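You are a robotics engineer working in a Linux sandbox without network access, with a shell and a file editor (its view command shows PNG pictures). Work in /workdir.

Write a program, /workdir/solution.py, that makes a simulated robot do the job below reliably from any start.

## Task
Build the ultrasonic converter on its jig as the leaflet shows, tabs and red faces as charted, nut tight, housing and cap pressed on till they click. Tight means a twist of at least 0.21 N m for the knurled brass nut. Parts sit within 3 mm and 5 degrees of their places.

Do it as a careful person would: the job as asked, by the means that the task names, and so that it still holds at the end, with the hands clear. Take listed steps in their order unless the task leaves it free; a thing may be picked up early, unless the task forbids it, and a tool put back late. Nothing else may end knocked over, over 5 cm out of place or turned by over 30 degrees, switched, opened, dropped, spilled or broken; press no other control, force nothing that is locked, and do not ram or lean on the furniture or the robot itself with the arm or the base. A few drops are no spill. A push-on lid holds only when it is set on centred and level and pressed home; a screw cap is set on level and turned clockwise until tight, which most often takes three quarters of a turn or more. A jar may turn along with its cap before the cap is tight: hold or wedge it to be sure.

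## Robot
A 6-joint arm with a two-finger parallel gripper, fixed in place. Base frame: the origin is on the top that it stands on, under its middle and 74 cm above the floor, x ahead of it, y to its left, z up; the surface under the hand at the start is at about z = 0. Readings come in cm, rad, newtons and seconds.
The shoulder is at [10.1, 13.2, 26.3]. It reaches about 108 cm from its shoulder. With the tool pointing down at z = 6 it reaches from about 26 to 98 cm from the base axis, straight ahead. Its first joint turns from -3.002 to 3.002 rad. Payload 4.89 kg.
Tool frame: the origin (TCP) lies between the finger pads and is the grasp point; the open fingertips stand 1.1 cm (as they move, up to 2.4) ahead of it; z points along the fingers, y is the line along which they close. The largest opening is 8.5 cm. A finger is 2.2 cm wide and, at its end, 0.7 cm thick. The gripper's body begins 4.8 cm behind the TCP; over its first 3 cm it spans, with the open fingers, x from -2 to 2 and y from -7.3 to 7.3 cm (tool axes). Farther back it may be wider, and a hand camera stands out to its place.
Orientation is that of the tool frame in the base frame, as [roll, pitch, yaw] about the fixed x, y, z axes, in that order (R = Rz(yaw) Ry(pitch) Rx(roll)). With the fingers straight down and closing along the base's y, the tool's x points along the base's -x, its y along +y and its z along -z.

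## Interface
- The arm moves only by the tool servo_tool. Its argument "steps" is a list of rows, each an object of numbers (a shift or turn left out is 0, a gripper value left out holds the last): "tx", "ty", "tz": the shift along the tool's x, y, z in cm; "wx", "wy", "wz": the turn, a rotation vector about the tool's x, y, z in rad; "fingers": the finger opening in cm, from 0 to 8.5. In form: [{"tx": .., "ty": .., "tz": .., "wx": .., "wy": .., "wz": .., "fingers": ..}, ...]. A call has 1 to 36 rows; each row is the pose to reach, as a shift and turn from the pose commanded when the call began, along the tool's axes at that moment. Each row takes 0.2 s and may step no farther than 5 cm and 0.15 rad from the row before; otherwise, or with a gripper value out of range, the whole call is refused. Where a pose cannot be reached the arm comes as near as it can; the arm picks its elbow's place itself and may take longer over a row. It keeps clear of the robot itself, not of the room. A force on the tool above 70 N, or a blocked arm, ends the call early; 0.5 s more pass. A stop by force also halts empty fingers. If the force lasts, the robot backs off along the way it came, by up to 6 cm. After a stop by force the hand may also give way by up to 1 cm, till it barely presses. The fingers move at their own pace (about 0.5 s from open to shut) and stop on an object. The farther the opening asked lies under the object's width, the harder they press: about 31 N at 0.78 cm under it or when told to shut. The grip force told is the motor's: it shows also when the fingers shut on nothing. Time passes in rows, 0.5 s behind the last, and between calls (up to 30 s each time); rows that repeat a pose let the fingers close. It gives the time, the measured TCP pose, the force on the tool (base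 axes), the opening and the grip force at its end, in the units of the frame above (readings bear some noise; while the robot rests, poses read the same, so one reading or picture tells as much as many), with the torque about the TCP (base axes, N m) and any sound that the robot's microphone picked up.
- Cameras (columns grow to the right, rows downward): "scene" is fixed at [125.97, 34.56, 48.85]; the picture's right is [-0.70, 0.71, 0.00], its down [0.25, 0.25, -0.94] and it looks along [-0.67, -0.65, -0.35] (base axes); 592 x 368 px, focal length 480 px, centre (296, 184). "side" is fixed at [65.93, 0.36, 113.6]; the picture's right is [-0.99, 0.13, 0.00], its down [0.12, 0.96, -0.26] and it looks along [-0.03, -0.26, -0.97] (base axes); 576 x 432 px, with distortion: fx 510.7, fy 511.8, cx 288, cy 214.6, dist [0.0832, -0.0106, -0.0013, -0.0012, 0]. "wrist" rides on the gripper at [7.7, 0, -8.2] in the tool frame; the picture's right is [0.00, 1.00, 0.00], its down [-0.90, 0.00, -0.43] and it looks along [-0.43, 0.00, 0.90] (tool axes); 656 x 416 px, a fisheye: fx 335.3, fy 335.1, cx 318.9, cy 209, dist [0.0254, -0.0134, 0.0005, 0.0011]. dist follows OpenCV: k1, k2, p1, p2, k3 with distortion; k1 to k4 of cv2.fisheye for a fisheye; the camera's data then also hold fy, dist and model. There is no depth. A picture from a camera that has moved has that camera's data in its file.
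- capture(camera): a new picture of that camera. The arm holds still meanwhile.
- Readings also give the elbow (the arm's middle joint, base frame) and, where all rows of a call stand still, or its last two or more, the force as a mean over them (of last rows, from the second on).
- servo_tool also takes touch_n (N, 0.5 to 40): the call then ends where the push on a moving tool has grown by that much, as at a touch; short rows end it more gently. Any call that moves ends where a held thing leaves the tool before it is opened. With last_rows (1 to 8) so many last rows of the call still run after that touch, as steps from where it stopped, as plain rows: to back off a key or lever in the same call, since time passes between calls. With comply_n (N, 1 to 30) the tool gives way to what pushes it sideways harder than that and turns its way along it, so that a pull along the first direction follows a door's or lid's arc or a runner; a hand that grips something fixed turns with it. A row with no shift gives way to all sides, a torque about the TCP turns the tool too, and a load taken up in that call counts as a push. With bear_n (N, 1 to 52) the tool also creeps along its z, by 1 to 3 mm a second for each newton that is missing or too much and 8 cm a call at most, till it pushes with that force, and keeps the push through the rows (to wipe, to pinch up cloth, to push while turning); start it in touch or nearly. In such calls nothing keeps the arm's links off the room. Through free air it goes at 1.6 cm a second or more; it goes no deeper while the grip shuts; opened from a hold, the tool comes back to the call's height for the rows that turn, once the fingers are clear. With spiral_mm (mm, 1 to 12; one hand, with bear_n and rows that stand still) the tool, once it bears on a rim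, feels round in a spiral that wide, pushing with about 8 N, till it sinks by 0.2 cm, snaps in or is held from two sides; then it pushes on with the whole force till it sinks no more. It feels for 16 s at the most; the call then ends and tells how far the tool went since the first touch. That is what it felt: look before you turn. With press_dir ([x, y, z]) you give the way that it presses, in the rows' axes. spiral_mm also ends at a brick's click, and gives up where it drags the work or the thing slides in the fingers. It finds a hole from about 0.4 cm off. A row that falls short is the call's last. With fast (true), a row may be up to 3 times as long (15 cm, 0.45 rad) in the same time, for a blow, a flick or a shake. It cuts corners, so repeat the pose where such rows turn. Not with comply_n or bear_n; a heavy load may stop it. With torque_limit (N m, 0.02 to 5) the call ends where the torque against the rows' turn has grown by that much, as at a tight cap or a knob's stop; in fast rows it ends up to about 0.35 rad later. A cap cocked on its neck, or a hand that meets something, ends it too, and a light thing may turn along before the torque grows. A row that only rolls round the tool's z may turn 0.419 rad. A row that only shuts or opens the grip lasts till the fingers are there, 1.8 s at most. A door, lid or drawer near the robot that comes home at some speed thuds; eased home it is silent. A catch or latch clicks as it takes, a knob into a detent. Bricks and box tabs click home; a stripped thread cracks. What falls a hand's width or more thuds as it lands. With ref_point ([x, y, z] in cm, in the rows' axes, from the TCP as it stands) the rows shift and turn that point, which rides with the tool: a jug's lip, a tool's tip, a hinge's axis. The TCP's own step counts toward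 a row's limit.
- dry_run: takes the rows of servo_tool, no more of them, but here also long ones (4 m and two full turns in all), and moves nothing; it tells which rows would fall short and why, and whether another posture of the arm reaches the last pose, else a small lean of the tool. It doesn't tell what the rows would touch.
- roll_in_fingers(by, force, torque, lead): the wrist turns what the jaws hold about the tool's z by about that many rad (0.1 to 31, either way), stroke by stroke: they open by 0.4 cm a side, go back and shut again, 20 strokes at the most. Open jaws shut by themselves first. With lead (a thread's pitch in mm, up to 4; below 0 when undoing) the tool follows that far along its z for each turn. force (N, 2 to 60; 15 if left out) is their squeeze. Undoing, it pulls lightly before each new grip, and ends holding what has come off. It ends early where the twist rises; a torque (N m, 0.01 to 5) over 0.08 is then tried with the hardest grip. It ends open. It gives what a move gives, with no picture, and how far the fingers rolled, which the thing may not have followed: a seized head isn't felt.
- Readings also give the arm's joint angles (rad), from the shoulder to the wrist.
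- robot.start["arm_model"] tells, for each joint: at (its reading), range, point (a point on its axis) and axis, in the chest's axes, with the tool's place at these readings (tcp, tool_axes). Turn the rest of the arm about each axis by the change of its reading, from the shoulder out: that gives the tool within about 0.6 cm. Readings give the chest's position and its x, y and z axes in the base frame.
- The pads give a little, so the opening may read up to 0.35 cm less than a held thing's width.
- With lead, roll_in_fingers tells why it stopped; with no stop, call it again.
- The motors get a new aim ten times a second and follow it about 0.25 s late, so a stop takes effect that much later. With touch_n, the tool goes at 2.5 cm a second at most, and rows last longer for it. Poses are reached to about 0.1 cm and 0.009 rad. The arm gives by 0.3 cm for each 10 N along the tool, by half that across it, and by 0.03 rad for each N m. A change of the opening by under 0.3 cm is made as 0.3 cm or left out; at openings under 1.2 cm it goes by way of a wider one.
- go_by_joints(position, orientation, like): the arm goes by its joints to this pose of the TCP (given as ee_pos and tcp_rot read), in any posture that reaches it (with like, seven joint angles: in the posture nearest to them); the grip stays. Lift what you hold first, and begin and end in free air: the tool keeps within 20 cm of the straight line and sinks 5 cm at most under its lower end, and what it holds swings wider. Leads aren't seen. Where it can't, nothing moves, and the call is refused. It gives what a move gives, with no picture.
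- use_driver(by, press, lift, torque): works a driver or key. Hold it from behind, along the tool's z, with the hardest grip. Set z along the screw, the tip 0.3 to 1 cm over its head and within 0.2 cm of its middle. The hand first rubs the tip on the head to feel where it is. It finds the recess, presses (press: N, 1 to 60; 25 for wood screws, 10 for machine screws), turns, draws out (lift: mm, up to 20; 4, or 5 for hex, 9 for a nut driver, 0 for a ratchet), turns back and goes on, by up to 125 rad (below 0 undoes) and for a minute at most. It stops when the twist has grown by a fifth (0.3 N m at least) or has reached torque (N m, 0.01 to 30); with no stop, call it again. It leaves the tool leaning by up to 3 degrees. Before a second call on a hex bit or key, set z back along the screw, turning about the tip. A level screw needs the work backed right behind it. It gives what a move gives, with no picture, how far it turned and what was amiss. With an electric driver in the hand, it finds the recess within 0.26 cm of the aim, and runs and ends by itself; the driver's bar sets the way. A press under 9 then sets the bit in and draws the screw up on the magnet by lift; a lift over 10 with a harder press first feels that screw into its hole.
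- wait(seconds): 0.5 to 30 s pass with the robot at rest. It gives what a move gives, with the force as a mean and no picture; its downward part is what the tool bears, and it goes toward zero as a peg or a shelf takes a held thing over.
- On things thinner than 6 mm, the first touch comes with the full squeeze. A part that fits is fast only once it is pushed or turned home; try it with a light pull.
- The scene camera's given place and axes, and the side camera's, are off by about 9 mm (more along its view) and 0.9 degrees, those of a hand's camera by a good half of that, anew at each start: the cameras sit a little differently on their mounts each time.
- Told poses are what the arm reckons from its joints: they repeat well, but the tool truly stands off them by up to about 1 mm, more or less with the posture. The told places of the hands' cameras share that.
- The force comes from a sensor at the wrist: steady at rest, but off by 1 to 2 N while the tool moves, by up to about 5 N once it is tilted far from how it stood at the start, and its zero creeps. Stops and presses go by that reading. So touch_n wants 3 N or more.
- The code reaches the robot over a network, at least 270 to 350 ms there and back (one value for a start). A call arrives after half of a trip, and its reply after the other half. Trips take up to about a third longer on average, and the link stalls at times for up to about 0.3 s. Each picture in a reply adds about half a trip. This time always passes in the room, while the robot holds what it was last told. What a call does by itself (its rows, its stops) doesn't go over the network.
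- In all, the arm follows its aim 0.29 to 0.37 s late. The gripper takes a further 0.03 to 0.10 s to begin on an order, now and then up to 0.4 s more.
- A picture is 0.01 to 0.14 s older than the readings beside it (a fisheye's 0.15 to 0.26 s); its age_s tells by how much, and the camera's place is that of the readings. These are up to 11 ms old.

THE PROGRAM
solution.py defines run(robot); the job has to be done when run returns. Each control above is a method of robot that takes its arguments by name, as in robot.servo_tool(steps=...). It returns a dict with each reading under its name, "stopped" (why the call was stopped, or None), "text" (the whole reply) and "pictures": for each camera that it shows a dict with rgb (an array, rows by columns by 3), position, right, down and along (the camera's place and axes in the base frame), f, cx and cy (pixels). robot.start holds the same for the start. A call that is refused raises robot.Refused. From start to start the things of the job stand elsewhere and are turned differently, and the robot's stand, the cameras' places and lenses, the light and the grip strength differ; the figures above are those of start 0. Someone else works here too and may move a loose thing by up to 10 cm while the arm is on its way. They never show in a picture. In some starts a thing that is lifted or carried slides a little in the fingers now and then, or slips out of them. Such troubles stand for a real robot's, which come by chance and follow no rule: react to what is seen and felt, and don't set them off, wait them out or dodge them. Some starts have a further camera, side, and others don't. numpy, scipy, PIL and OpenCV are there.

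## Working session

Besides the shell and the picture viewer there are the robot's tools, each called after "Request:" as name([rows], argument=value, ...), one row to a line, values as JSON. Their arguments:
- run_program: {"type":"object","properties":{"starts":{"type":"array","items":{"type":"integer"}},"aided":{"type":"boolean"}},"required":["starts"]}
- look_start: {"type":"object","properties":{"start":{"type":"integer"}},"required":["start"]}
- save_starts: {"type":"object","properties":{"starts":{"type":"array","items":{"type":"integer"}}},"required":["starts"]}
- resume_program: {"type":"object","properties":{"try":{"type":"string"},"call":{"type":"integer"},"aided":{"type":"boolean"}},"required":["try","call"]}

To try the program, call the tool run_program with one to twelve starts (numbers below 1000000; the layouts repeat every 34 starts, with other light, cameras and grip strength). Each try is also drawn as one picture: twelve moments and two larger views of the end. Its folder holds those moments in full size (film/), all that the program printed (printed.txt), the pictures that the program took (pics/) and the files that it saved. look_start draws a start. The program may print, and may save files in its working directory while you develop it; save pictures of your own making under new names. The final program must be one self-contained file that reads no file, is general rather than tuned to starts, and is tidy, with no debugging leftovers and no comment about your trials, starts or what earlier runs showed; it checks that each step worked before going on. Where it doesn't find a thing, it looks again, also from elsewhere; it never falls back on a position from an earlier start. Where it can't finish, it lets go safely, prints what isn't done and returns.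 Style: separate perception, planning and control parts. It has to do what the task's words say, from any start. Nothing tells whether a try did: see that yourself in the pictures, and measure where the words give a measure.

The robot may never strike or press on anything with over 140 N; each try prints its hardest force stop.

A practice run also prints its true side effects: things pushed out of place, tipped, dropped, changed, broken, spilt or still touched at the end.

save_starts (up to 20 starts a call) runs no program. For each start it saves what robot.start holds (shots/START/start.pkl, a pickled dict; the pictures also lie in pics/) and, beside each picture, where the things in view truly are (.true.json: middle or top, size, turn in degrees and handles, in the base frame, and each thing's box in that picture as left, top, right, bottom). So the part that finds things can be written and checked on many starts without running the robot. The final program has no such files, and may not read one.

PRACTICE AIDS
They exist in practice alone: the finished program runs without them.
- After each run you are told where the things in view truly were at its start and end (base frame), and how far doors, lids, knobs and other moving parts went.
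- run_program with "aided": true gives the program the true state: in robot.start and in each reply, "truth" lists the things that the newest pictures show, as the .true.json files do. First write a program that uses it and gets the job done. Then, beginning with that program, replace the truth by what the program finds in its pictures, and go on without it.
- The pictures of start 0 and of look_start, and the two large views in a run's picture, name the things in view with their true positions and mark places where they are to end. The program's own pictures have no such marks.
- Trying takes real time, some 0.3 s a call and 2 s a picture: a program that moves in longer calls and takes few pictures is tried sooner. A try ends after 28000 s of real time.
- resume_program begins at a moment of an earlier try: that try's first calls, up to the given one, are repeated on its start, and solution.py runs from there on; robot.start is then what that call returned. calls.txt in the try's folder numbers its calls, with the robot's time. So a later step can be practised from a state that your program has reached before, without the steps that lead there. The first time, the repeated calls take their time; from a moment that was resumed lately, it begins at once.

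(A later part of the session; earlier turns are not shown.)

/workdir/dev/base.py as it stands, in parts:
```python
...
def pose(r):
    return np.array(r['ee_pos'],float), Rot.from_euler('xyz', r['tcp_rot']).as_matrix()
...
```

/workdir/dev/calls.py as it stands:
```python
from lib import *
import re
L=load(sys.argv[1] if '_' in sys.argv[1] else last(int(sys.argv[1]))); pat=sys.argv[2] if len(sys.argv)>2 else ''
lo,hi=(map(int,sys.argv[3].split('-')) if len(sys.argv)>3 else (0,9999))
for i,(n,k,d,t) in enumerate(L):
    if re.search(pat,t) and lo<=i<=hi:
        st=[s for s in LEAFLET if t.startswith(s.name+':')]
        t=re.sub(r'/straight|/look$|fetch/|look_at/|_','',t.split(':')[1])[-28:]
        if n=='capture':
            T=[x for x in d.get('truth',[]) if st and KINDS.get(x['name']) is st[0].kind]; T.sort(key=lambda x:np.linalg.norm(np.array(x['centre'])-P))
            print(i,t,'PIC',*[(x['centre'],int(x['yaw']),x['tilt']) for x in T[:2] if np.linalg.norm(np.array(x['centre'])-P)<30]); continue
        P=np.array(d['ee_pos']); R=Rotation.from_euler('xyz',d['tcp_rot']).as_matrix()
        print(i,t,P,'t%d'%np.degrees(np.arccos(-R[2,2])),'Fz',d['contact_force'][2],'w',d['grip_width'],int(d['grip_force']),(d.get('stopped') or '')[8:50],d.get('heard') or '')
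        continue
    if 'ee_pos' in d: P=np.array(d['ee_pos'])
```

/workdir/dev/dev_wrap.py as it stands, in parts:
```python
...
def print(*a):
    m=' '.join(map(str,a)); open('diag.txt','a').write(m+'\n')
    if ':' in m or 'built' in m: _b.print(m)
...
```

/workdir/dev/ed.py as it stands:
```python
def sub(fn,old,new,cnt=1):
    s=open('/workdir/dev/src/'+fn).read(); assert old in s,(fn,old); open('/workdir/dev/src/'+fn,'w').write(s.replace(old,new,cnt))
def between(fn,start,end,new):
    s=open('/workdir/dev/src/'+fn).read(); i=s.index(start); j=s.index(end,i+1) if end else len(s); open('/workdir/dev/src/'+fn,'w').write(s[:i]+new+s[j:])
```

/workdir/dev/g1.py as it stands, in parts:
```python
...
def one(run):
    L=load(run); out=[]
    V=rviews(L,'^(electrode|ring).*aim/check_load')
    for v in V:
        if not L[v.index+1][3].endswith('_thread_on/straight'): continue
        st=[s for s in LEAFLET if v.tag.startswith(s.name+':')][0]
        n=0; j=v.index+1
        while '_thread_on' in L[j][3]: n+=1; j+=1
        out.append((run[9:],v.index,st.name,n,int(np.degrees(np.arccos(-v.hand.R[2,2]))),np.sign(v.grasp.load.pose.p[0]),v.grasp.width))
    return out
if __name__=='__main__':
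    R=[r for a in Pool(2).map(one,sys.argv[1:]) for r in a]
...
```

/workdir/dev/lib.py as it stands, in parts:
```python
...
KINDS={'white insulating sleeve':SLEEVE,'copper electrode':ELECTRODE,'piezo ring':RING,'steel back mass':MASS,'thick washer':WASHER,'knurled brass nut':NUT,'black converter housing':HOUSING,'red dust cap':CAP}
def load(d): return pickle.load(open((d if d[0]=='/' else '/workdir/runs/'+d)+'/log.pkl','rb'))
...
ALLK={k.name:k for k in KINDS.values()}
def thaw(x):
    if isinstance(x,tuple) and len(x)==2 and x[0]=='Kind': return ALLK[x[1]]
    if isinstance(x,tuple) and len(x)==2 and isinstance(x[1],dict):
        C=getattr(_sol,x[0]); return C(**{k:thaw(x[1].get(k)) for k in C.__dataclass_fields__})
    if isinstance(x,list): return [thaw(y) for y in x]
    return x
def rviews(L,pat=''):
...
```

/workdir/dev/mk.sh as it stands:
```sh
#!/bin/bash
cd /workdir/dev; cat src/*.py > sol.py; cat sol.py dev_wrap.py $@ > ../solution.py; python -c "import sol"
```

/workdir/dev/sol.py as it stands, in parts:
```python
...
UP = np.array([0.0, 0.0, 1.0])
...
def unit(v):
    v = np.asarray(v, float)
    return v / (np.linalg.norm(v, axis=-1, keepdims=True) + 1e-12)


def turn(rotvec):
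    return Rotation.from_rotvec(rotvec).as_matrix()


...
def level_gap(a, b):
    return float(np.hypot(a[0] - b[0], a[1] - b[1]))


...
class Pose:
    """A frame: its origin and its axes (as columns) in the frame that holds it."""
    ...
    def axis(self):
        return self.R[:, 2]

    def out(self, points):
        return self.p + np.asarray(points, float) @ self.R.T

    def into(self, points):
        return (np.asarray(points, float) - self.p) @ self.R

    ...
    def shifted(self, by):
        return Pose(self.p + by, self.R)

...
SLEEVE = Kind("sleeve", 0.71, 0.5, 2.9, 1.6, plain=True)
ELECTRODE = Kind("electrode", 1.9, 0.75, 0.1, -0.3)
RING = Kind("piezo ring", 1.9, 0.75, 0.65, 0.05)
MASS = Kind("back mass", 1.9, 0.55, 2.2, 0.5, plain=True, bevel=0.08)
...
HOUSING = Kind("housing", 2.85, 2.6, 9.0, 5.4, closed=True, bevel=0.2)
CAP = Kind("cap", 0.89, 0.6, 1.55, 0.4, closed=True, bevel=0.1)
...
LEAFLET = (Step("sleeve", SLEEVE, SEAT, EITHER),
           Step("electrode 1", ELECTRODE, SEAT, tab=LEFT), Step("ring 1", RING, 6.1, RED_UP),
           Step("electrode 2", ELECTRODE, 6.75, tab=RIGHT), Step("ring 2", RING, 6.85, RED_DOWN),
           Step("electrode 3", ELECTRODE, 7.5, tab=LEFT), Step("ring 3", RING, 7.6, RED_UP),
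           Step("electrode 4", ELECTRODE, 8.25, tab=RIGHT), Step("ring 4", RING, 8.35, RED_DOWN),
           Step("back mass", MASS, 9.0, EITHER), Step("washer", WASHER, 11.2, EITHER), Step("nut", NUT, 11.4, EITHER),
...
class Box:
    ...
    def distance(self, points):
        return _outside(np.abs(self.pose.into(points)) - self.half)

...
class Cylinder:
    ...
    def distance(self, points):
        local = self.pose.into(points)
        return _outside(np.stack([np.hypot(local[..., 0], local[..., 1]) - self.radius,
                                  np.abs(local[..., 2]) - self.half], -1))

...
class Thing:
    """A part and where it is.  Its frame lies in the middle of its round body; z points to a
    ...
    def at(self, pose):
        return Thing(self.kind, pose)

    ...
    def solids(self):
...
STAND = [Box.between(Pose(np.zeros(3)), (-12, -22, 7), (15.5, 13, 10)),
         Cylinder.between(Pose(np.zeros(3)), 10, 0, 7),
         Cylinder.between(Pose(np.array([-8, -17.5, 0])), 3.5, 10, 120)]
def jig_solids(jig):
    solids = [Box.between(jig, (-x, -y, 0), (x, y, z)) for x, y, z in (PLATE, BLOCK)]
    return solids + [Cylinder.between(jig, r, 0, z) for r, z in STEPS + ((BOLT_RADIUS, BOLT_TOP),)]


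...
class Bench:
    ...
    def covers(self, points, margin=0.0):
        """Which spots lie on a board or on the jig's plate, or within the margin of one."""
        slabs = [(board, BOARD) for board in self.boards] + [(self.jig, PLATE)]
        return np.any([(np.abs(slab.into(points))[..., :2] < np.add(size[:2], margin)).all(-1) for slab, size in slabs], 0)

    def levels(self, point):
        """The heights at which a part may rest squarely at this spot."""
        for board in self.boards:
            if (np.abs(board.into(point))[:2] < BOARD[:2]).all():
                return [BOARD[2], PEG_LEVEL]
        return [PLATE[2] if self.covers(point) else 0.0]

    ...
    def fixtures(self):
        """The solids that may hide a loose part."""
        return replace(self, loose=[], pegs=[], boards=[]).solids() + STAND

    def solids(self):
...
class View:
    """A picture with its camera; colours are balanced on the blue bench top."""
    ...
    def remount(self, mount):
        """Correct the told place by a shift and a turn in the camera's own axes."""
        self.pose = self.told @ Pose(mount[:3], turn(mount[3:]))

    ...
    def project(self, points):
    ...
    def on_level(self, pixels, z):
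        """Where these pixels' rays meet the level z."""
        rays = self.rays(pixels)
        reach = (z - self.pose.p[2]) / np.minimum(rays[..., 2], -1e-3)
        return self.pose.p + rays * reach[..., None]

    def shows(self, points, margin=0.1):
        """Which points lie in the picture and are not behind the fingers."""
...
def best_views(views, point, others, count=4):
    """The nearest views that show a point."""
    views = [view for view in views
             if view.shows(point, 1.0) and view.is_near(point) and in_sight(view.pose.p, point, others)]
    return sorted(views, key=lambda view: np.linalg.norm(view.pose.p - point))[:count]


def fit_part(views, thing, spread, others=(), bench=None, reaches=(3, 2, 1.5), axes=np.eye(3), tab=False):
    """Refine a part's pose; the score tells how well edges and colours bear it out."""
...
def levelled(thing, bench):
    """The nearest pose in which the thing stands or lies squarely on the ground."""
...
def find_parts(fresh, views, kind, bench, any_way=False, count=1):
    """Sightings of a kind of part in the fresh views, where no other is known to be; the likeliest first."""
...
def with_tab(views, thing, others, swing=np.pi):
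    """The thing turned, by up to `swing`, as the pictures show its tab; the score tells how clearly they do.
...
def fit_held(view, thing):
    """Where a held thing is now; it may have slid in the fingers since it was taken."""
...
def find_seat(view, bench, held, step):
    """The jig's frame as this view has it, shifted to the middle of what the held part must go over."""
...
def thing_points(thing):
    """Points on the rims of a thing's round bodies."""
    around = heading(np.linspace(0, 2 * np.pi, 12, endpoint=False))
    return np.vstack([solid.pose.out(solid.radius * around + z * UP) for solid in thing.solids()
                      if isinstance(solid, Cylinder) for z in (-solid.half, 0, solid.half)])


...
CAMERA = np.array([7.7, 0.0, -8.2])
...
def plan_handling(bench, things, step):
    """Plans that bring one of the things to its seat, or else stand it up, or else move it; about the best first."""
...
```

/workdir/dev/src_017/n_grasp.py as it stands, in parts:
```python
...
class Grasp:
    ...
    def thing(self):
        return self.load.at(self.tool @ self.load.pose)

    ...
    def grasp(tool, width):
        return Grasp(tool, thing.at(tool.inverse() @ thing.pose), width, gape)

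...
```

View /workdir/v/a.png

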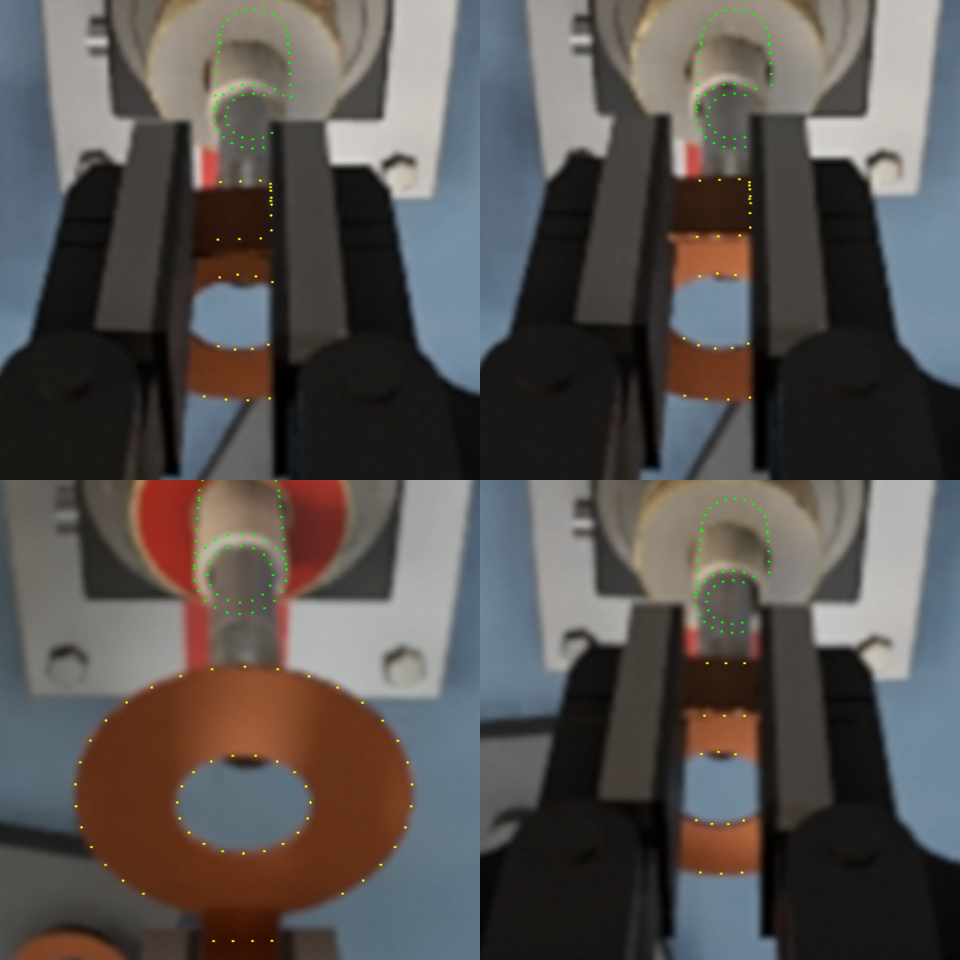

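```bash
cd /workdir/dev; cat > g3.py <<'E'
from lib import *
from multiprocessing import Pool
def one(run):
    L=load(run); out=[]
    for v in rviews(L,'^(electrode|ring).*aim/check_load'):
        if not L[v.index+1][3].endswith('_thread_on/straight'): continue
        st=[s for s in LEAFLET if v.tag.startswith(s.name+':')][0]
        n=0; j=v.index+1
        while '_thread_on' in L[j][3]: n+=1; j+=1
        h=v.grasp.load.at(v.hand@v.grasp.load.pose); f=fit_held(v,h); B=v.bench
        seat=find_seat(v,B,f,st); bare=find_seat(v,B,f,replace(st,kind=MASS))
        R=v.hand.R; loc=lambda d:(d@R)[:2]
        out.append((run,v.index,st.kind is ELECTRODE,np.sign(v.grasp.load.pose.p[0]),n,*loc(f.pose.p-h.pose.p),*loc(bare.p-B.jig.p),*loc(seat.p-bare.p)))
    return out
if __name__=='__main__':
    R=[r for a in Pool(2).map(one,sys.argv[1:]) for r in a]; pickle.dump(R,open('g3.pkl','wb'))
    A=np.array([r[2:] for r in R],float)
    for name,m in (('ring',A[:,0]==0),('near',(A[:,0]==1)&(A[:,1]>0)),('far',(A[:,0]==1)&(A[:,1]<0))):
        print(name,m.sum(),'mean',A[m,3:].mean(0),'sd',A[m,3:].std(0))
    for r in R:
        if r[2] and (r[3]<0 or r[4]>5): print(r[0][4:],r[1],r[3],r[4],np.array(r[5:]))
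E
python g3.py $(cd ../runs; ls -d 021_* 017_*)
```

```text
ring 85 mean [-0.01 -0.    0.02 -0.    0.02  0.01] sd [0.06 0.07 0.02 0.03 0.04 0.04]
near 65 mean [ 0.02 -0.01  0.   -0.    0.01 -0.01] sd [0.08 0.09 0.02 0.02 0.04 0.03]
far 29 mean [-0.01 -0.01  0.   -0.01 -0.02 -0.01] sd [0.07 0.07 0.02 0.03 0.06 0.06]
start13 57 -1.0 5 [-0.1   0.01 -0.   -0.02  0.01 -0.05]
start13 147 -1.0 5 [ 0.06 -0.03 -0.01 -0.04 -0.12 -0.03]
start14 56 -1.0 8 [-0.02  0.07  0.01 -0.05 -0.03 -0.05]
start14 164 -1.0 5 [-0.    0.16 -0.01 -0.05 -0.03 -0.05]
start17 61 -1.0 5 [-0.02 -0.01  0.    0.07  0.06 -0.07]
start17 166 -1.0 5 [-0.15 -0.14  0.01  0.06 -0.11 -0.05]
start20 59 -1.0 5 [ 0.01  0.14  0.01 -0.04  0.05  0.02]
start20 148 -1.0 5 [ 0.14  0.07  0.01 -0.04  0.07 -0.07]
start23 74 -1.0 5 [-0.18 -0.04  0.   -0.01  0.01 -0.01]
start23 99 -1.0 5 [-0.03 -0.04 -0.03 -0.03 -0.   -0.06]
start23 205 -1.0 5 [-0.06 -0.03  0.04 -0.02 -0.08  0.09]
start23 230 -1.0 5 [-0.04 -0.07 -0.   -0.    0.06 -0.  ]
start24 57 -1.0 5 [ 0.01 -0.01  0.03  0.01 -0.05 -0.04]
start33 56 -1.0 5 [-0.03  0.   -0.   -0.02 -0.12 -0.05]
start33 158 -1.0 5 [ 0.05 -0.01  0.01 -0.01 -0.    0.  ]
start33 183 -1.0 5 [-0.01  0.    0.03  0.01  0.01 -0.05]
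start24 60 -1.0 8 [-0.07  0.1   0.02  0.03 -0.07 -0.04]
start24 149 -1.0 11 [-0.01 -0.02  0.02  0.   -0.12  0.11]
start29 117 1.0 47 [-0.02 -0.03  0.04 -0.06  0.   -0.03]
start31 57 -1.0 5 [-0.09 -0.01 -0.01 -0.05 -0.02  0.  ]
start31 143 -1.0 5 [ 0.02  0.03 -0.01 -0.03 -0.03  0.1 ]
start32 70 -1.0 5 [ 0.01  0.01 -0.02  0.03  0.09 -0.01]
start32 157 -1.0 5 [-0.05 -0.03 -0.    0.01 -0.   -0.1 ]
start43 55 -1.0 5 [ 0.02  0.    0.02  0.   -0.03 -0.05]
start43 80 -1.0 5 [-0.02 -0.07  0.02  0.    0.05  0.04]
start43 167 -1.0 5 [ 0.15  0.01 -0.02 -0.03  0.03  0.  ]
start51 57 -1.0 5 [ 0.05 -0.21  0.01  0.01  0.03 -0.04]
start51 141 -1.0 40 [ 0.15 -0.03  0.   -0.01  0.02  0.11]
start51 186 -1.0 2 [ 0.02 -0.01  0.   -0.02 -0.09  0.08]
start51 207 -1.0 32 [ 0.02 -0.01  0.    0.01 -0.08  0.08]
```

```bash
cd /workdir/dev; cat > p.py <<'E'
from ed import *
between('f_parts.py','    guides = [thing for thing in bench.built if','        hiding = [solid for thing in bench.built + [held] if thing is not guide','''    under = {ELECTRODE: SLEEVE, RING: SLEEVE, CAP: HOUSING}.get(step.kind)
    for guide in (t for t in bench.built if t.kind is under and view.shows(t.pose.out(under.height / 2 * UP), 0.6)):
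''')
E
python p.py; ./mk.sh; python g3.py $(cd ../runs; ls -d 021_*) | head -3; python dr.py 60 $(cd ../runs; ls -d 020_*)
```

```text
ring 40 mean [-0.01  0.    0.02  0.    0.01  0.01] sd [0.06 0.07 0.02 0.02 0.04 0.04]
near 33 mean [ 0.02 -0.02  0.01  0.    0.02 -0.01] sd [0.08 0.11 0.01 0.02 0.04 0.03]
far 13 mean [ 0.02 -0.02  0.   -0.    0.    0.  ] sd [0.07 0.07 0.01 0.02 0.   0.  ]
16 36 sleeve travel z20 -> ([33.3, 15.0, 0.7], 18, 90) d14 jig [-11. -13.] cov00 | : FAIL the hand can't get at it at call 70
16 250 electrode 3 travel z18 -> ([85.6, 14.8, 0.1], -23, 165) d44 jig [ 42. -13.] cov00 | : FAIL the hand can't get at it at call 284
16 292 back mass travel z18 -> ([44.0, 27.5, 7.1], 26, 0) d0 jig [0. 0.] cov11 | : FAIL it could not be taken at call 420
16 428 washer travel z24 -> ([49.3, 26.8, 1.3], -52, 180) d2 jig [ 5. -1.] cov11 | : FAIL it could not be taken at call 580
16 710 cap travel z20 -> ([48.4, 36.8, 0.8], -169, 90) d10 jig [4. 9.] cov00 | : FAIL it could not be taken at call 973
19 196 ring 2 travel z18 -> ([26.8, -39.2, 3.0], 137, 90) d15 jig [-15.  -1.] cov11 | : FAIL the hand can't get at it at call 230
21 35 sleeve travel z20 -> ([19.2, -28.9, 1.9], -172, 90) d22 jig [-20.  -8.] cov11 | : FAIL the hand can't get at it at call 69
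21 308 washer lift z11 -> None d0 jig [-18. -10.] cov11 | : FAIL it could not be taken at call 489
21 586 housing lift z14 -> ([-42.1, -67.5, -71.1], 83, 90) d59 jig [ 19. -70.] cov00 | : FAIL it was not found at call 643
25 262 washer travel z18 -> ([62.3, -32.1, 0.1], 12, 180) d10 jig [-11.   5.] cov00 | : FAIL it slipped out of the fingers at call 318
25 402 housing travel z29 -> ([28.9, -39.6, 2.9], -1, 90) d25 jig [22. 12.] cov00 |  OK in 69 calls
25 483 housing travel z23 -> ([49.9, -27.7, 10.2], -6, 11) d1 jig [1. 0.] cov11 | : FAIL it was not found at call 726
27 290 washer lift z11 -> ([71.1, -3.2, 1.3], -1, 180) d5 jig [-20.  -4.] cov11 |  OK in 60 calls
27 412 housing travel z23 -> None d0 jig [0. 0.] cov11 | : FAIL it was not found at call 516
28 74 electrode 1 lift z12 -> ([44.4, 9.8, 0.6], 112, 0) d2 jig [31. 17.] cov00 | : FAIL the hand can't get at it at call 136
28 268 washer lift z11 -> ([11.6, 47.4, 1.0], 78, 48) d5 jig [ -6. -16.] cov01 | : FAIL the hand can't get at it at call 310
28 410 housing lift z14 -> ([40.4, 85.8, 2.9], -31, 90) d9 jig [-45.  13.] cov00 | : FAIL there is no way to a free spot at call 441
```

```bash
cd /workdir/dev; cat > g4.py <<'E'
from lib import *
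from multiprocessing import Pool
def groups(run):
    L=load(run); V=rviews(L); early=[v for v in V if v.tag.startswith(':')]
    m=[v.st['mount'] for v in V if v.st.get('mount') is not None][0]
    for v in early: v.remount(m)
    G=[]; cur=[]
    for v in V:
        if 'examine' in v.tag and not v.tag.startswith(':'):
            if cur and (len(cur)==3 or any('examine' not in L[j][3] for j in range(cur[-1].index,v.index))): G.append(cur); cur=[]
            cur.append(v)
    if cur: G.append(cur)
    return L,V,early,G
def truth_near(vs,kind,p):
    T=[x for v in vs for x in v.truth if KINDS.get(x['name']) is kind]
    return min(T,key=lambda x:level_gap(x['centre'],p),default=None)
def one(run):
    L,V,early,G=groups(run); out=[]; seen=[]
    for g in G:
        K=[s for s in LEAFLET if g[0].tag.startswith(s.name+':')][0].kind; B=g[0].bench
        aim=g[0].on_level(g[0].project(g[0].hand.out(CAMERA+20*np.array([-np.sin(.26),0,np.cos(.26)]))),1.0)
        if sum(k is K and level_gap(aim,a)<1.5 for k,a in seen)>=2: continue
        seen.append((K,aim))
        for s in find_parts(g,g,K,B,True)[:1]:
            x=truth_near(g,K,s.thing.pose.p); ok=x is not None and level_gap(x['centre'],s.thing.pose.p)<1.0
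            x2=truth_near(g,K,aim); miss=(not ok) and x2 is not None and level_gap(x2['centre'],aim)<5 and not any(level_gap(t.pose.p,x2['centre'])<1 for t in B.loose+B.built)
            others=B.fixtures(); old=fit_part(best_views(early,s.thing.pose.p+UP,others),s.thing,(.1,.1,1e-3,1e-3,1e-3,1e-3),others,B,(2,1.5)).score
            pen=min(so.distance(thing_points(s.thing)).min() for so in jig_solids(B.jig))
            out.append((run,g[0].index,K.name,ok,miss,s.score,old,pen,B.jig.into(s.thing.pose.p),np.degrees(s.thing.lean),x if ok else x2))
    return out
if __name__=='__main__':
    R=[r for a in Pool(2).map(one,sys.argv[1:],1) for r in a]; pickle.dump(R,open('g4.pkl','wb'))
    for r in sorted(R,key=lambda r:(r[3],r[2])):
        if (not r[3] and (r[5]>0.25 or r[4])) or (r[3] and (r[5]<0.45 or r[6]>0.2 or r[7]<-0.1)):
            print(r[0][:3]+r[0][9:],r[1],r[2],'OK' if r[3] else 'MISS' if r[4] else 'FALSE','%.2f old %.2f pen %.2f'%r[5:8],r[8].round(1),'%.0f'%r[9],(r[10]['centre'],r[10]['tilt']) if r[3] or r[4] else '')
    print(len(R),sum(r[3] for r in R))
E
time python g4.py $(cd ../runs; ls -d 020_* 021_start{18,26,30,31,43,51})
```

```text
Still running in the background as job /tmp/bash_jobs.1000/b7e4c37275a8 (pid 6918).
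```

```bash
cd /workdir/dev; python calls.py 020_start16 'cap' 710-790 | grep -v "examine\|search" | cut -c1-140 | head -50
```

```text
Still running in the background as job /tmp/bash_jobs.1000/ea66903c20e2 (pid 7048).
```

```bash
cat /tmp/bash_jobs.1000/ea66903c20e2/stdout; ps aux --sort=-%cpu | head -4 | cut -c1-150; free -g | head -2
```

```text
710 run/drop [44.02 27.43 20.34] t0 Fz -0.4 w 2.52 0  thud
711 run/notedrop/letgo/fingers [44.02 27.44 20.33] t0 Fz -0.3 w 3.32 0  
712 run/inspect/shift [44.   27.45 21.39] t0 Fz -0.9 w 3.32 0  
713 run/inspect PIC ([48.4, 36.8, 0.8], -169, 90)
714 run/inspect/travel [42.75 27.48 26.81] t16 Fz 0.4 w 8.52 0  
715 run/inspect/look PIC ([48.4, 36.8, 0.8], -169, 90)
716 run/inspect/travel [43.6  26.34 26.83] t17 Fz -0.8 w 8.52 0  
717 run/inspect/look PIC ([48.4, 36.8, 0.8], -169, 90)
718 run/inspect/travel [43.41 27.44 26.84] t8 Fz -0.7 w 8.52 0  
719 run/inspect/look PIC ([48.4, 36.8, 0.8], -169, 90)
729 run/travel [48.52 36.1   9.61] t0 Fz -0.3 w 3.32 0  
730 run/isthere PIC ([48.4, 36.8, 0.8], -169, 90)
731 run/take/reachin [48.53 36.1   5.1 ] t0 Fz -0.1 w 3.32 0  
732 run/take/reachin [48.56 36.09  2.57] t0 Fz -0.2 w 3.32 0  
733 run/take/fingers [48.57 36.09  2.58] t0 Fz 0.0 w 1.68 19  
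734 run/take PIC ([48.4, 36.8, 0.9], -170, 90)
735 run/take [48.52 36.07  9.57] t0 Fz -0.6 w 1.64 18  
736 run/park/travel [59.65  6.43  5.58] t3 Fz -0.7 w 1.64 18  
737 run/park/checkload PIC ([58.9, 6.5, 3.9], -81, 94)
738 run/park [59.6   6.37  3.37] t1 Fz -0.1 w 1.64 19  
739 run/park/lower/shift [59.58  6.37  2.51] t1 Fz 0.3 w 1.64 19 in row 14: the force on the tool changed b 
740 run/park/lower/shift [59.58  6.39  2.61] t1 Fz -0.2 w 1.64 18  
741 run/park/lower/letgo/fingers [59.58  6.39  2.61] t1 Fz -0.3 w 3.28 0  
742 run/park/lower [59.84  6.34  9.64] t1 Fz -0.8 w 3.28 0  
743 run/travel [66.21  6.54  7.  ] t50 Fz -1.4 w 3.28 0  
744 run/isthere PIC ([58.8, 6.5, 0.8], -90, 90)
745 run/take/reachin [62.57  6.47  4.13] t49 Fz -0.7 w 3.28 0  
746 run/take/reachin [60.78  6.52  2.6 ] t49 Fz -1.0 w 3.28 0  
747 run/take/fingers [60.74  6.54  2.6 ] t50 Fz -1.0 w 1.68 20  
748 run/take PIC ([58.6, 6.6, 0.9], -91, 90)
749 run/take [64.92  6.53  7.52] t50 Fz -1.1 w 1.68 19  
750 run/park/travel [63.01  6.82 14.12] t22 Fz 0.9 w 1.36 0 in row 13: the held thing left the tool; t 
751 run/notedrop/letgo/fingers [63.01  6.82 14.1 ] t22 Fz 0.8 w 3.28 0  
760 run/travel [64.4   6.68  9.88] t0 Fz -0.3 w 3.32 0  
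761 run/isthere PIC ([64.5, 6.7, 0.8], 54, 180)
762 run/take/reachin [64.38  6.7   5.29] t0 Fz -0.2 w 3.32 0  
763 run/take/reachin [64.41  6.71  2.81] t0 Fz -0.3 w 3.32 0  
764 run/take/fingers [64.41  6.7   2.81] t0 Fz -0.4 w 1.76 18  
765 run/take PIC ([64.5, 6.8, 0.8], 55, 180)
766 run/take [64.46  6.76  9.85] t0 Fz -0.8 w 1.76 18  
767 run/park/travel [58.95  6.45  5.76] t0 Fz -0.5 w 1.76 17  
768 run/park/checkload PIC ([59.0, 6.5, 3.8], 55, 179)
769 run/park [58.88  6.42  3.56] t0 Fz -0.4 w 1.76 17  
770 run/park/lower/shift [58.87  6.42  2.8 ] t0 Fz 0.2 w 1.76 18 in row 13: the force on the tool changed b 
771 run/park/lower/shift [58.89  6.4   2.91] t0 Fz -0.3 w 1.76 17  
772 run/park/lower/letgo/fingers [58.9   6.41  2.91] t0 Fz -0.3 w 3.28 0  
773 run/park/lower [58.84  6.41  9.92] t0 Fz -0.7 w 3.28 0  
774 run/travel [58.91  6.49  9.8 ] t0 Fz -0.4 w 3.28 0  
775 run/isthere PIC ([59.0, 6.5, 0.8], 56, 180)
776 run/take/reachin [58.98  6.52  5.34] t0 Fz -0.2 w 3.28 0  
USER       PID %CPU %MEM    VSZ   RSS TTY      STAT START   TIME COMMAND
root        51  7.4  0.0      0     0 ?        S    Dec25  26:22 [kswapd0]
               total        used        free      shared  buff/cache   available
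Mem:               3           2           0           0           0           0
```

```bash
kill -- -$(cat /tmp/bash_jobs.1000/b7e4c37275a8/pid); sleep 2; cd /workdir/dev; cat > cases.py <<'E'
from lib import *
def raw(L,i):
    s=next(L[j][2] for j in range(i,-1,-1) if 'ee_pos' in L[j][2]); d=L[i][2]
    return dict(pic=d['pictures']['wrist'],p=s['ee_pos'],r=s['tcp_rot'],w=s['grip_width'],truth=d.get('truth',[]),state=d['state'],tag=L[i][3],index=i,q=np.delete(s['joint angles'],2))
def cook(r,mount):
    v=View(r['pic'],mount,Pose(np.array(r['p']),Rotation.from_euler('xyz',r['r']).as_matrix()),r['w'])
    v.truth,v.tag,v.index,v.q=r['truth'],r['tag'],r['index'],r['q']; v.bench=thaw(r['state']['bench']); v.grasp=thaw(r['state']['grasp']); return v
def view_at(L,i): return cook(raw(L,i),L[i][2]['state']['mount'])
def aim_of(r):
    h=Pose(np.array(r['p']),Rotation.from_euler('xyz',r['r']).as_matrix()); e=h.out(CAMERA); d=h.R@[-np.sin(.26),0,np.cos(.26)]
    return e+d*(1-e[2])/d[2]
def build(run):
    L=load(run); I=[i for i,x in enumerate(L) if x[0]=='capture']
    mount=L[I[-1]][2]['state']['mount']; early=[raw(L,i) for i in I if L[i][3].startswith(':')]
    G=[]; cur=[]
    for i in I:
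        if 'examine' in L[i][3] and not L[i][3].startswith(':'):
            if cur and (len(cur)==3 or any('examine' not in L[j][3] for j in range(cur[-1],i))): G.append(cur); cur=[]
            cur.append(i)
    if cur: G.append(cur)
    out=[]; seen=[]
    for g in G:
        g=[raw(L,i) for i in g]; K=[s for s in LEAFLET if g[0]['tag'].startswith(s.name+':')][0].kind; aim=aim_of(g[0])
        if sum(k is K and level_gap(aim,a)<2 for k,a in seen)>=1: continue
        seen.append((K,aim)); out.append((K.name,aim,g))
    os.makedirs('cs',exist_ok=True); pickle.dump((mount,early,out),open('cs/%s.pkl'%run,'wb')); print(run,len(G),len(out),end='; ')
def get(run):
    mount,early,G=pickle.load(open('/workdir/dev/cs/%s.pkl'%run,'rb')); early=[cook(r,mount) for r in early]
    for name,aim,g in G: yield early,ALLK[name],aim,[cook(r,mount) for r in g]
def runs(): return sorted(f[:-4] for f in os.listdir('/workdir/dev/cs'))
def truth_near(vs,kind,p):
    T=[x for v in vs for x in v.truth if KINDS.get(x['name']) is kind]
    return min(T,key=lambda x:level_gap(x['centre'],p),default=None)
if __name__=='__main__':
    for run in sys.argv[1:]: build(run)
E
cat > g4.py <<'E'
from cases import *
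from multiprocessing import Pool
def one(run):
    out=[]
    for early,K,aim,g in get(run):
        B=g[0].bench; t0=time.process_time(); S=find_parts(g,g,K,B,True); dt=time.process_time()-t0
        for s in S[:1]:
            x=truth_near(g,K,s.thing.pose.p); ok=x is not None and level_gap(x['centre'],s.thing.pose.p)<1.0
            x2=truth_near(g,K,aim); miss=(not ok) and x2 is not None and level_gap(x2['centre'],aim)<5 and not any(level_gap(t.pose.p,x2['centre'])<1 for t in B.loose+B.built)
            others=B.fixtures(); old=fit_part(best_views(early,s.thing.pose.p+UP,others),s.thing,(.1,.1,1e-3,1e-3,1e-3,1e-3),others,B,(2,1.5)).score
            pen=min(so.distance(thing_points(s.thing)).min() for so in jig_solids(B.jig))
            out.append((run,g[0].index,K.name,ok,miss,s.score,old,pen,B.jig.into(s.thing.pose.p),np.degrees(s.thing.lean),x if ok else x2,dt))
    return out
if __name__=='__main__':
    R=[r for a in Pool(2).map(one,sys.argv[1:] or runs(),1) for r in a]; pickle.dump(R,open('g4.pkl','wb'))
    for r in sorted(R,key=lambda r:(r[3],r[2])):
        if (not r[3] and (r[5]>0.25 or r[4])) or (r[3] and (r[5]<0.45 or r[6]>0.2 or r[7]<-0.1)):
            print(r[0][:3]+'/'+r[0][9:],r[1],r[2],'OK' if r[3] else 'MISS' if r[4] else 'FALSE','%.2f old %.2f pen %.2f'%r[5:8],r[8].round(1),'%.0f'%r[9],(r[10]['centre'],r[10]['tilt']) if r[3] or r[4] else '')
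    print(len(R),sum(r[3] for r in R),'time %.1f max %.1f'%(np.mean([r[-1] for r in R]),max(r[-1] for r in R)))
E
export OMP_NUM_THREADS=1 OPENBLAS_NUM_THREADS=1; time python cases.py $(cd ../runs; ls -d 020_* 021_start{18,26,30,31,43,51}); time python g4.py
```

```text
020_start16 43 30; 020_start19 15 13; 020_start21 31 18; 020_start25 52 24; 020_start27 26 21; 020_start28 18 15; 021_start18 4 4; 021_start26 3 3; 021_start30 1 1; 021_start31 3 3; 021_start43 1 1; 021_start51 1 1; 020/16 305 back mass FALSE 0.41 old 0.11 pen 6.66 [15.9  8.4  1.9] 82 
020/16 314 back mass MISS 0.58 old 0.24 pen 7.49 [-16.8  -8.9   2.4] 88 ([44.0, 27.5, 7.1], 0)
020/16 324 back mass MISS 0.59 old 0.05 pen 15.34 [ 22.9 -14.1   2.6] 81 ([44.0, 27.5, 7.1], 0)
020/16 334 back mass FALSE 0.48 old 0.37 pen 5.91 [-15.6  -6.7   2. ] 83 
020/16 342 back mass FALSE 0.61 old 0.04 pen -0.24 [-7.1 -4.3  2.9] 84 
020/16 354 back mass FALSE 0.59 old 0.16 pen -0.06 [-0.  -4.3  3.3] 89 
020/16 364 back mass FALSE 0.65 old 0.04 pen 15.74 [ 24.7 -11.3   3. ] 38 
020/16 374 back mass FALSE 0.53 old 0.17 pen 7.96 [-17.9  -5.    2.8] 28 
020/16 404 back mass FALSE 0.40 old 0.16 pen 3.11 [12.2 -3.8  2.5] 86 
020/21 250 back mass FALSE 0.74 old 0.00 pen 9.48 [-19.3   1.4   1.1] 0 
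020/21 267 back mass FALSE 0.75 old 0.00 pen 4.46 [-14.3   4.    1.1] 0 
020/19 519 cap FALSE 0.81 old 0.01 pen 3.09 [11.2  7.6  0.8] 89 
020/27 528 cap FALSE 0.78 old 0.00 pen 23.20 [ 26.1 -21.1   0.8] 0 
020/27 568 cap FALSE 0.69 old 0.00 pen 1.09 [ 1.4 -7.4  0.8] 0 
020/21 221 electrode FALSE 0.87 old 0.83 pen 8.54 [18.3  6.   2.1] 0 
020/19 386 housing FALSE 0.63 old 0.01 pen 10.46 [21.9 13.2  2.7] 90 
020/19 417 housing FALSE 0.64 old 0.01 pen 8.54 [20.3 -4.2  4. ] 90 
020/19 449 housing FALSE 0.60 old 0.02 pen 18.64 [30.1 11.9  2.9] 90 
020/21 560 housing FALSE 0.61 old 0.00 pen 21.90 [ 33.5 -14.4   2.9] 90 
020/25 513 housing MISS 0.27 old 0.07 pen 13.05 [23.8 -4.8  3.2] 82 ([49.9, -27.7, 10.2], 11)
020/25 521 housing FALSE 0.42 old 0.00 pen -0.22 [-7.1  9.3  2.9] 90 
020/25 556 housing FALSE 0.43 old 0.00 pen 0.98 [-9.1  4.6  4.4] 81 
020/25 574 housing MISS 0.30 old 0.06 pen 6.29 [17.  -4.   3.4] 90 ([49.9, -27.7, 10.2], 11)
020/25 588 housing FALSE 0.31 old 0.00 pen 1.55 [12.7  3.7  2.9] 90 
020/25 654 housing FALSE 0.25 old 0.07 pen 8.27 [-19.7  -5.4   4.1] 86 
020/27 440 housing FALSE 0.26 old 0.06 pen 3.66 [16.4  6.7  3.3] 89 
020/27 470 housing FALSE 0.25 old 0.06 pen 4.28 [17.1  4.9  3.6] 85 
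020/27 512 housing FALSE 0.40 old 0.07 pen 18.41 [-29.9  -6.3   3. ] 81 
020/19 348 nut FALSE 0.55 old 0.01 pen 17.79 [-20.9  19.3   1.5] 90 
020/21 511 nut FALSE 0.72 old 0.00 pen 1.14 [-5.2 -7.9  0.6] 0 
020/21 528 nut FALSE 0.79 old 0.00 pen 3.86 [-13.1  -5.2   0.6] 0 
020/27 371 nut FALSE 0.80 old 0.00 pen 5.30 [ -5.8 -12.1   0.6] 0 
020/19 210 piezo ring FALSE 0.43 old 0.29 pen 33.83 [-40.5  20.    1.1] 19 
020/19 218 piezo ring MISS 0.47 old 0.00 pen 34.84 [-41.3  20.5   0.4] 0 ([26.8, -39.2, 3.0], 90)
020/16 50 sleeve FALSE 0.66 old 0.42 pen -0.95 [1.3 3.9 1.1] 71 
020/16 58 sleeve FALSE 0.53 old 0.43 pen 14.12 [ 5.2 20.3  0.8] 82 
020/21 49 sleeve FALSE 0.47 old 0.37 pen -0.78 [-0.5  4.   1.3] 82 
020/16 441 washer MISS 0.50 old 0.03 pen 15.71 [ 23.9 -10.8   2.2] 0 ([49.3, 26.8, 1.3], 180)
020/16 452 washer FALSE 0.47 old 0.31 pen -0.13 [6.8 4.2 1.6] 22 
020/16 467 washer FALSE 0.48 old 0.02 pen 16.51 [ 24.5 -11.5   0.9] 23 
020/16 531 washer FALSE 0.51 old 0.32 pen 12.89 [-20.7 -11.3   1. ] 14 
020/16 539 washer FALSE 0.52 old 0.05 pen 0.54 [-7.7 -4.3  2. ] 16 
020/16 549 washer FALSE 0.52 old 0.39 pen -0.20 [ 6.8 -4.3  1.2] 6 
020/21 296 washer FALSE 0.95 old 0.88 pen 11.56 [-19.1 -11.4   2.1] 0 
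020/21 313 washer FALSE 0.84 old 0.00 pen 5.83 [-11.1 -11.6   0.1] 0 
020/28 273 washer MISS 0.52 old 0.08 pen 12.29 [-20.6  -9.8   0.9] 17 ([11.6, 47.4, 1.0], 48)
020/28 281 washer FALSE 0.51 old 0.40 pen -0.28 [-6.8  4.3  1.4] 18 
020/28 289 washer FALSE 0.55 old 0.38 pen -0.30 [-6.8  4.2  1.4] 20 
021/51 322 back mass OK 0.76 old 0.62 pen 32.82 [-42.1  11.2   1.1] 0 ([38.8, -1.9, 1.1], 0)
020/25 732 cap OK 0.78 old 0.75 pen 29.85 [38.6 -5.4  0.8] 0 ([12.4, -22.5, 0.8], 0)
020/19 81 electrode OK 0.77 old 0.69 pen 7.14 [ 14.3 -11.6   2.1] 0 ([16.0, -68.1, 2.6], 0)
020/21 83 electrode OK 0.83 old 0.52 pen 20.00 [28.9 11.3  2.2] 10 ([38.7, -78.2, 2.7], 11)
020/27 161 electrode OK 0.83 old 0.75 pen 6.26 [15.4  8.3  2. ] 0 ([35.4, -16.0, 2.6], 0)
021/18 102 electrode OK 0.71 old 0.64 pen 17.10 [ 25.9 -11.3   2.1] 0 ([25.3, -16.1, 2.6], 0)
021/26 178 electrode OK 0.86 old 0.59 pen 16.62 [26.4  5.2  2.1] 0 ([24.3, -32.5, 2.6], 0)
021/26 242 electrode OK 0.85 old 0.59 pen 6.82 [16.6 -0.9  2.2] 5 ([34.7, -26.6, 2.7], 5)
021/31 196 electrode OK 0.83 old 0.80 pen 5.14 [14.9 -0.5  2.1] 0 ([27.0, -64.1, 2.6], 0)
020/25 418 housing OK 0.39 old 0.06 pen 11.38 [22.  11.1  2.9] 90 ([28.9, -39.6, 2.9], 90)
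020/25 442 housing OK 0.41 old 0.01 pen 16.65 [27.   9.1  5.6] 1 ([24.0, -36.7, 5.2], 180)
020/25 538 housing OK 0.23 old 0.02 pen -1.23 [1.  0.  5.7] 0 ([49.9, -27.7, 10.2], 11)
020/25 648 housing OK 0.33 old 0.02 pen -1.23 [1.5 0.5 5.7] 2 ([49.9, -27.7, 10.2], 11)
020/16 593 nut OK 0.84 old 0.85 pen 16.64 [-25.3  10.1   0.6] 0 ([18.7, 37.6, 0.6], 0)
021/18 318 nut OK 0.71 old 0.72 pen 8.85 [-15.9  11.7   0.6] 0 ([66.9, -39.2, 0.6], 0)
020/16 132 piezo ring OK 0.78 old 0.62 pen 21.60 [-31.4  -6.6   2.3] 0 ([12.6, 20.9, 2.3], 0)
020/25 112 piezo ring OK 0.84 old 0.69 pen 18.26 [-28.   -3.9   2.4] 0 ([79.0, -23.4, 2.3], 0)
020/19 41 sleeve OK 0.82 old 0.65 pen 8.14 [-16.7  -0.6   3.5] 0 ([27.0, -37.3, 3.5], 0)
020/25 49 sleeve OK 0.85 old 0.70 pen 6.40 [-15.   -1.7   3.5] 0 ([65.9, -25.7, 3.5], 0)
020/27 40 sleeve OK 0.78 old 0.74 pen 10.55 [-19.1   2.1   3.4] 0 ([70.2, -9.6, 3.5], 0)
020/28 48 sleeve OK 0.73 old 0.60 pen 4.21 [ -7.5 -10.2   3.4] 0 ([17.3, 48.5, 3.5], 0)
020/19 317 washer OK 0.68 old 0.31 pen 7.94 [-17.   -5.9   1.9] 35 ([21.7, -37.0, 2.0], 140)
134 70 time 3.3 max 6.5
real	0m3.399s
user	0m1.879s
sys	0m1.354s

real	3m45.610s
user	7m20.562s
sys	0m1.792s
```

```bash
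cd /workdir/dev; cat > g5.py <<'E'
from cases import *
from multiprocessing import Pool
from sol import _nearest
def benches():
    if not os.path.exists('benches.pkl'):
        out=[]
        for d in sorted(glob.glob('/workdir/runs/017_*')+glob.glob('/workdir/runs/021_*')+glob.glob('/workdir/runs/020_*')):
            L=load(d); i=next((i for i,x in enumerate(L) if x[0]=='capture' and x[3].startswith('sleeve')),None)
            if i: out.append((os.path.basename(d),L[i][2]['state']['bench']))
        pickle.dump(out,open('benches.pkl','wb'))
    return pickle.load(open('benches.pkl','rb'))
def staged(b,k):
    B=thaw(b); step=LEAFLET[k]
    for s in LEAFLET[:k+1]:
        t=next(t for t in B.loose if t.kind is s.kind); B.loose.remove(t)
        if s is not step: B.built.append(Thing(s.kind,B.jig@s.seat))
    return B,step,t
def one(a):
    n,k,att=a; rng=np.random.default_rng(n*100+k); BS=benches(); name,b=BS[rng.integers(len(BS))]; B,step,t=staged(b,k)
    while True:
        f=rng.random(); p=(t.pose.p*f+B.jig.p*(1-f))*[1,1,0]+np.r_[rng.normal(0,7,2),0]
        R=turn(rng.uniform(0,6.3)*UP)@turn([{'up':0,'lying':np.pi/2,'flip':np.pi}[att],0,0])
        if att=='flip' and step.kind is ELECTRODE: R=R@turn([0,FLIP_LEAN,0])
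        th=Thing(step.kind,Pose(p,R)); th=th.at(th.pose.shifted((B.levels(p)[0]-th.foot)*UP))
        if min(s.distance(thing_points(th)+0.05*UP).min() for s in B.solids()+STAND)>0 and (B.covers(p,-.5) or not B.covers(p,.5)) and -28<B.jig.into(p)[1]<22: break
    t0=time.process_time(); hist=[]; first=th
    for it in range(5):
        P=next(plan_handling(B,[th],step),None)
        if P is None: hist.append('NONE'); break
        hist.append('%d'%np.degrees(np.arccos(-P.grasp.tool.R[2,2])))
        if P.parking is None: hist.append('ok'); break
        if getattr(P,'drag',None) is not None: hist[-1]+='d'
        th=Thing(step.kind,P.parking)
        if 0.3<th.lean<1.4: th=th.at(Pose(th.pose.p,turn(unit(np.cross(th.pose.axis,UP))*np.arccos(th.pose.axis[2]))@th.pose.R))
        th=levelled(th,B)
    return a,name[4:],hist,time.process_time()-t0,first.pose.p,B.jig.into(first.pose.p)
FLIP_LEAN=-0.27
if __name__=='__main__':
    benches(); jobs=[(n,int(s.split(':')[0]),s.split(':')[1]) for s in sys.argv[2:] for n in range(int(sys.argv[1]))]
    R=Pool(2).map(one,jobs,1)
    for s in sys.argv[2:]:
        r=[x for x in R if '%d:%s'%x[0][1:]==s]; print(s,LEAFLET[r[0][0][1]].name,'ok',sum(x[2][-1]=='ok' for x in r),'of',len(r),'t %.0f max %.0f'%(np.mean([x[3] for x in r]),max(x[3] for x in r)),' '.join('-'.join(x[2][:-1]) for x in r if x[2][-1]=='ok')[:110])
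        for x in [x for x in r if x[2][-1]!='ok'][:5]: print('    ',x[0][0],x[1],x[2],'%.0fs'%x[3],x[4].round(0),x[5].round(0))
E
export OMP_NUM_THREADS=1 OPENBLAS_NUM_THREADS=1; time python g5.py 4 13:flip 13:lying 4:lying 11:lying 11:flip 0:lying 9:lying 12:flip; python - <<'E'
from cases import *
L=load('020_start16'); v=view_at(L,281); print([ (x['centre'],x['yaw'],x['tilt'],x['foot_top_z']) for x in v.truth if x['tilt']>90])
E
```

```text
/workdir/dev/g5.py:30: RuntimeWarning: invalid value encountered in arccos
  hist.append('%d'%np.degrees(np.arccos(-P.grasp.tool.R[2,2])))
/workdir/dev/g5.py:30: RuntimeWarning: invalid value encountered in arccos
  hist.append('%d'%np.degrees(np.arccos(-P.grasp.tool.R[2,2])))
multiprocessing.pool.RemoteTraceback: 
"""
Traceback (most recent call last):
  File "/workdir/dev/g5.py", line 30, in one
    hist.append('%d'%np.degrees(np.arccos(-P.grasp.tool.R[2,2])))
                ~~~~^~~~~~~~~~~~~~~~~~~~~~~~~~~~~~~~~~~~~~~~~~~~
ValueError: cannot convert float NaN to integer
"""

The above exception was the direct cause of the following exception:

Traceback (most recent call last):
  File "/workdir/dev/g5.py", line 40, in <module>
    R=Pool(2).map(one,jobs,1)
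ValueError: cannot convert float NaN to integer

real	0m45.611s
user	1m21.763s
sys	0m2.437s
Traceback (most recent call last):
  File "<stdin>", line 2, in <module>
  File "/workdir/dev/cases.py", line 8, in view_at
    def view_at(L,i): return cook(raw(L,i),L[i][2]['state']['mount'])
                                  ~~~^^^^^
  File "/workdir/dev/cases.py", line 4, in raw
    return dict(pic=d['pictures']['wrist'],p=s['ee_pos'],r=s['tcp_rot'],w=s['grip_width'],truth=d.get('truth',[]),state=d['state'],tag=L[i][3],index=i,q=np.delete(s['joint angles'],2))
                    ~^^^^^^^^^^^^
KeyError: 'pictures'
```

```bash
cd /workdir/dev; sed -i "s/np.arccos(-P.grasp.tool.R\[2,2\])/np.arccos(min(1,-P.grasp.tool.R[2,2]))/" g5.py; export OMP_NUM_THREADS=1 OPENBLAS_NUM_THREADS=1; time python g5.py 4 13:flip 13:lying 4:lying 11:lying 11:flip 0:lying 9:lying 12:flip; python - <<'E'
from cases import *
for early,K,aim,g in get('020_start16'):
    if K is ELECTRODE and g[0].index>250:
        print([ (x['centre'],x['yaw'],x['tilt'],x['foot_top_z']) for x in g[0].truth if x['tilt']>90])
        s=find_parts(g,g,K,g[0].bench,True)[0]; t=with_tab(g,s.thing,[]).thing; print(s.score,t.pose.p,t.pose.R)
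E
```

```text
13:flip cap ok 0 of 4 t 19 max 25 
     0 start39 ['NONE'] 5s [ 53. -32.   2.] [-2.  5.  2.]
     1 start24 ['0', '0', '0', '0', '0'] 25s [ 25. -75.   1.] [21.  2.  1.]
     2 start18 ['20', '0', '0', '0', '0'] 22s [30. -4.  1.] [ 21. -23.   1.]
     3 start24 ['0', '0', '0', '0', '0'] 25s [ 27. -68.   1.] [14.  5.  1.]
13:lying cap ok 1 of 4 t 3 max 6 29-0
     0 start39 ['NONE'] 1s [ 53. -32.   2.] [-2.  5.  2.]
     1 start24 ['0', '0', '0', '0', '0'] 6s [ 25. -75.   1.] [21.  2.  1.]
     3 start24 ['0', '0', '0', '0', '0'] 5s [ 27. -68.   1.] [14.  5.  1.]
4:lying ring 2 ok 2 of 4 t 2 max 4 20-59 59
     1 start24 ['11', '0', '0', '0', '0'] 3s [ 15. -35.   3.] [-19.  -7.   3.]
     3 start29 ['9', '0', '0', '0', '0'] 4s [19. 50.  2.] [ 0. -8.  2.]
11:lying nut ok 3 of 4 t 1 max 2 0-29-0 29-0 50-0
     0 start17 ['NONE'] 0s [21. -9.  1.] [-35.  -6.   1.]
11:flip nut ok 4 of 4 t 1 max 2 39-0 0 0 9-0
0:lying sleeve ok 2 of 4 t 0 max 1 59 29-0
     2 start14 ['NONE'] 0s [ 37. -58.   1.] [ 9. 10.  1.]
     3 start14 ['NONE'] 0s [ 30. -40.   1.] [-9.  2.  1.]
9:lying back mass ok 4 of 4 t 1 max 2 11-29-0 29-0 39-0 59
12:flip housing ok 4 of 4 t 2 max 2 30-29-0 30-30-0 29-30-0 29-30-0
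[([85.6, 14.8, 0.1], -23.0, 165, [-1.1, 1.2]), ([29.0, 36.5, 0.3], -121.0, 180, [0.0, 0.7]), ([18.1, 18.4, 2.3], -26.0, 180, [2.0, 2.7])]
0.9034007011715585 [85.21 14.95  0.53] [[ 0.9  -0.37  0.24]
 [-0.37 -0.93 -0.08]
 [ 0.25 -0.02 -0.97]]
[([85.6, 14.8, 0.1], -23.0, 165, [-1.1, 1.2]), ([29.0, 36.5, 0.3], -121.0, 180, [0.0, 0.7]), ([18.1, 18.4, 2.3], -26.0, 180, [2.0, 2.7])]
0.7538153722112676 [85.21 14.93  0.54] [[ 0.89 -0.39  0.22]
 [-0.38 -0.92 -0.08]
 [ 0.24 -0.01 -0.97]]
real	1m1.896s
user	2m1.295s
sys	0m0.074s
```

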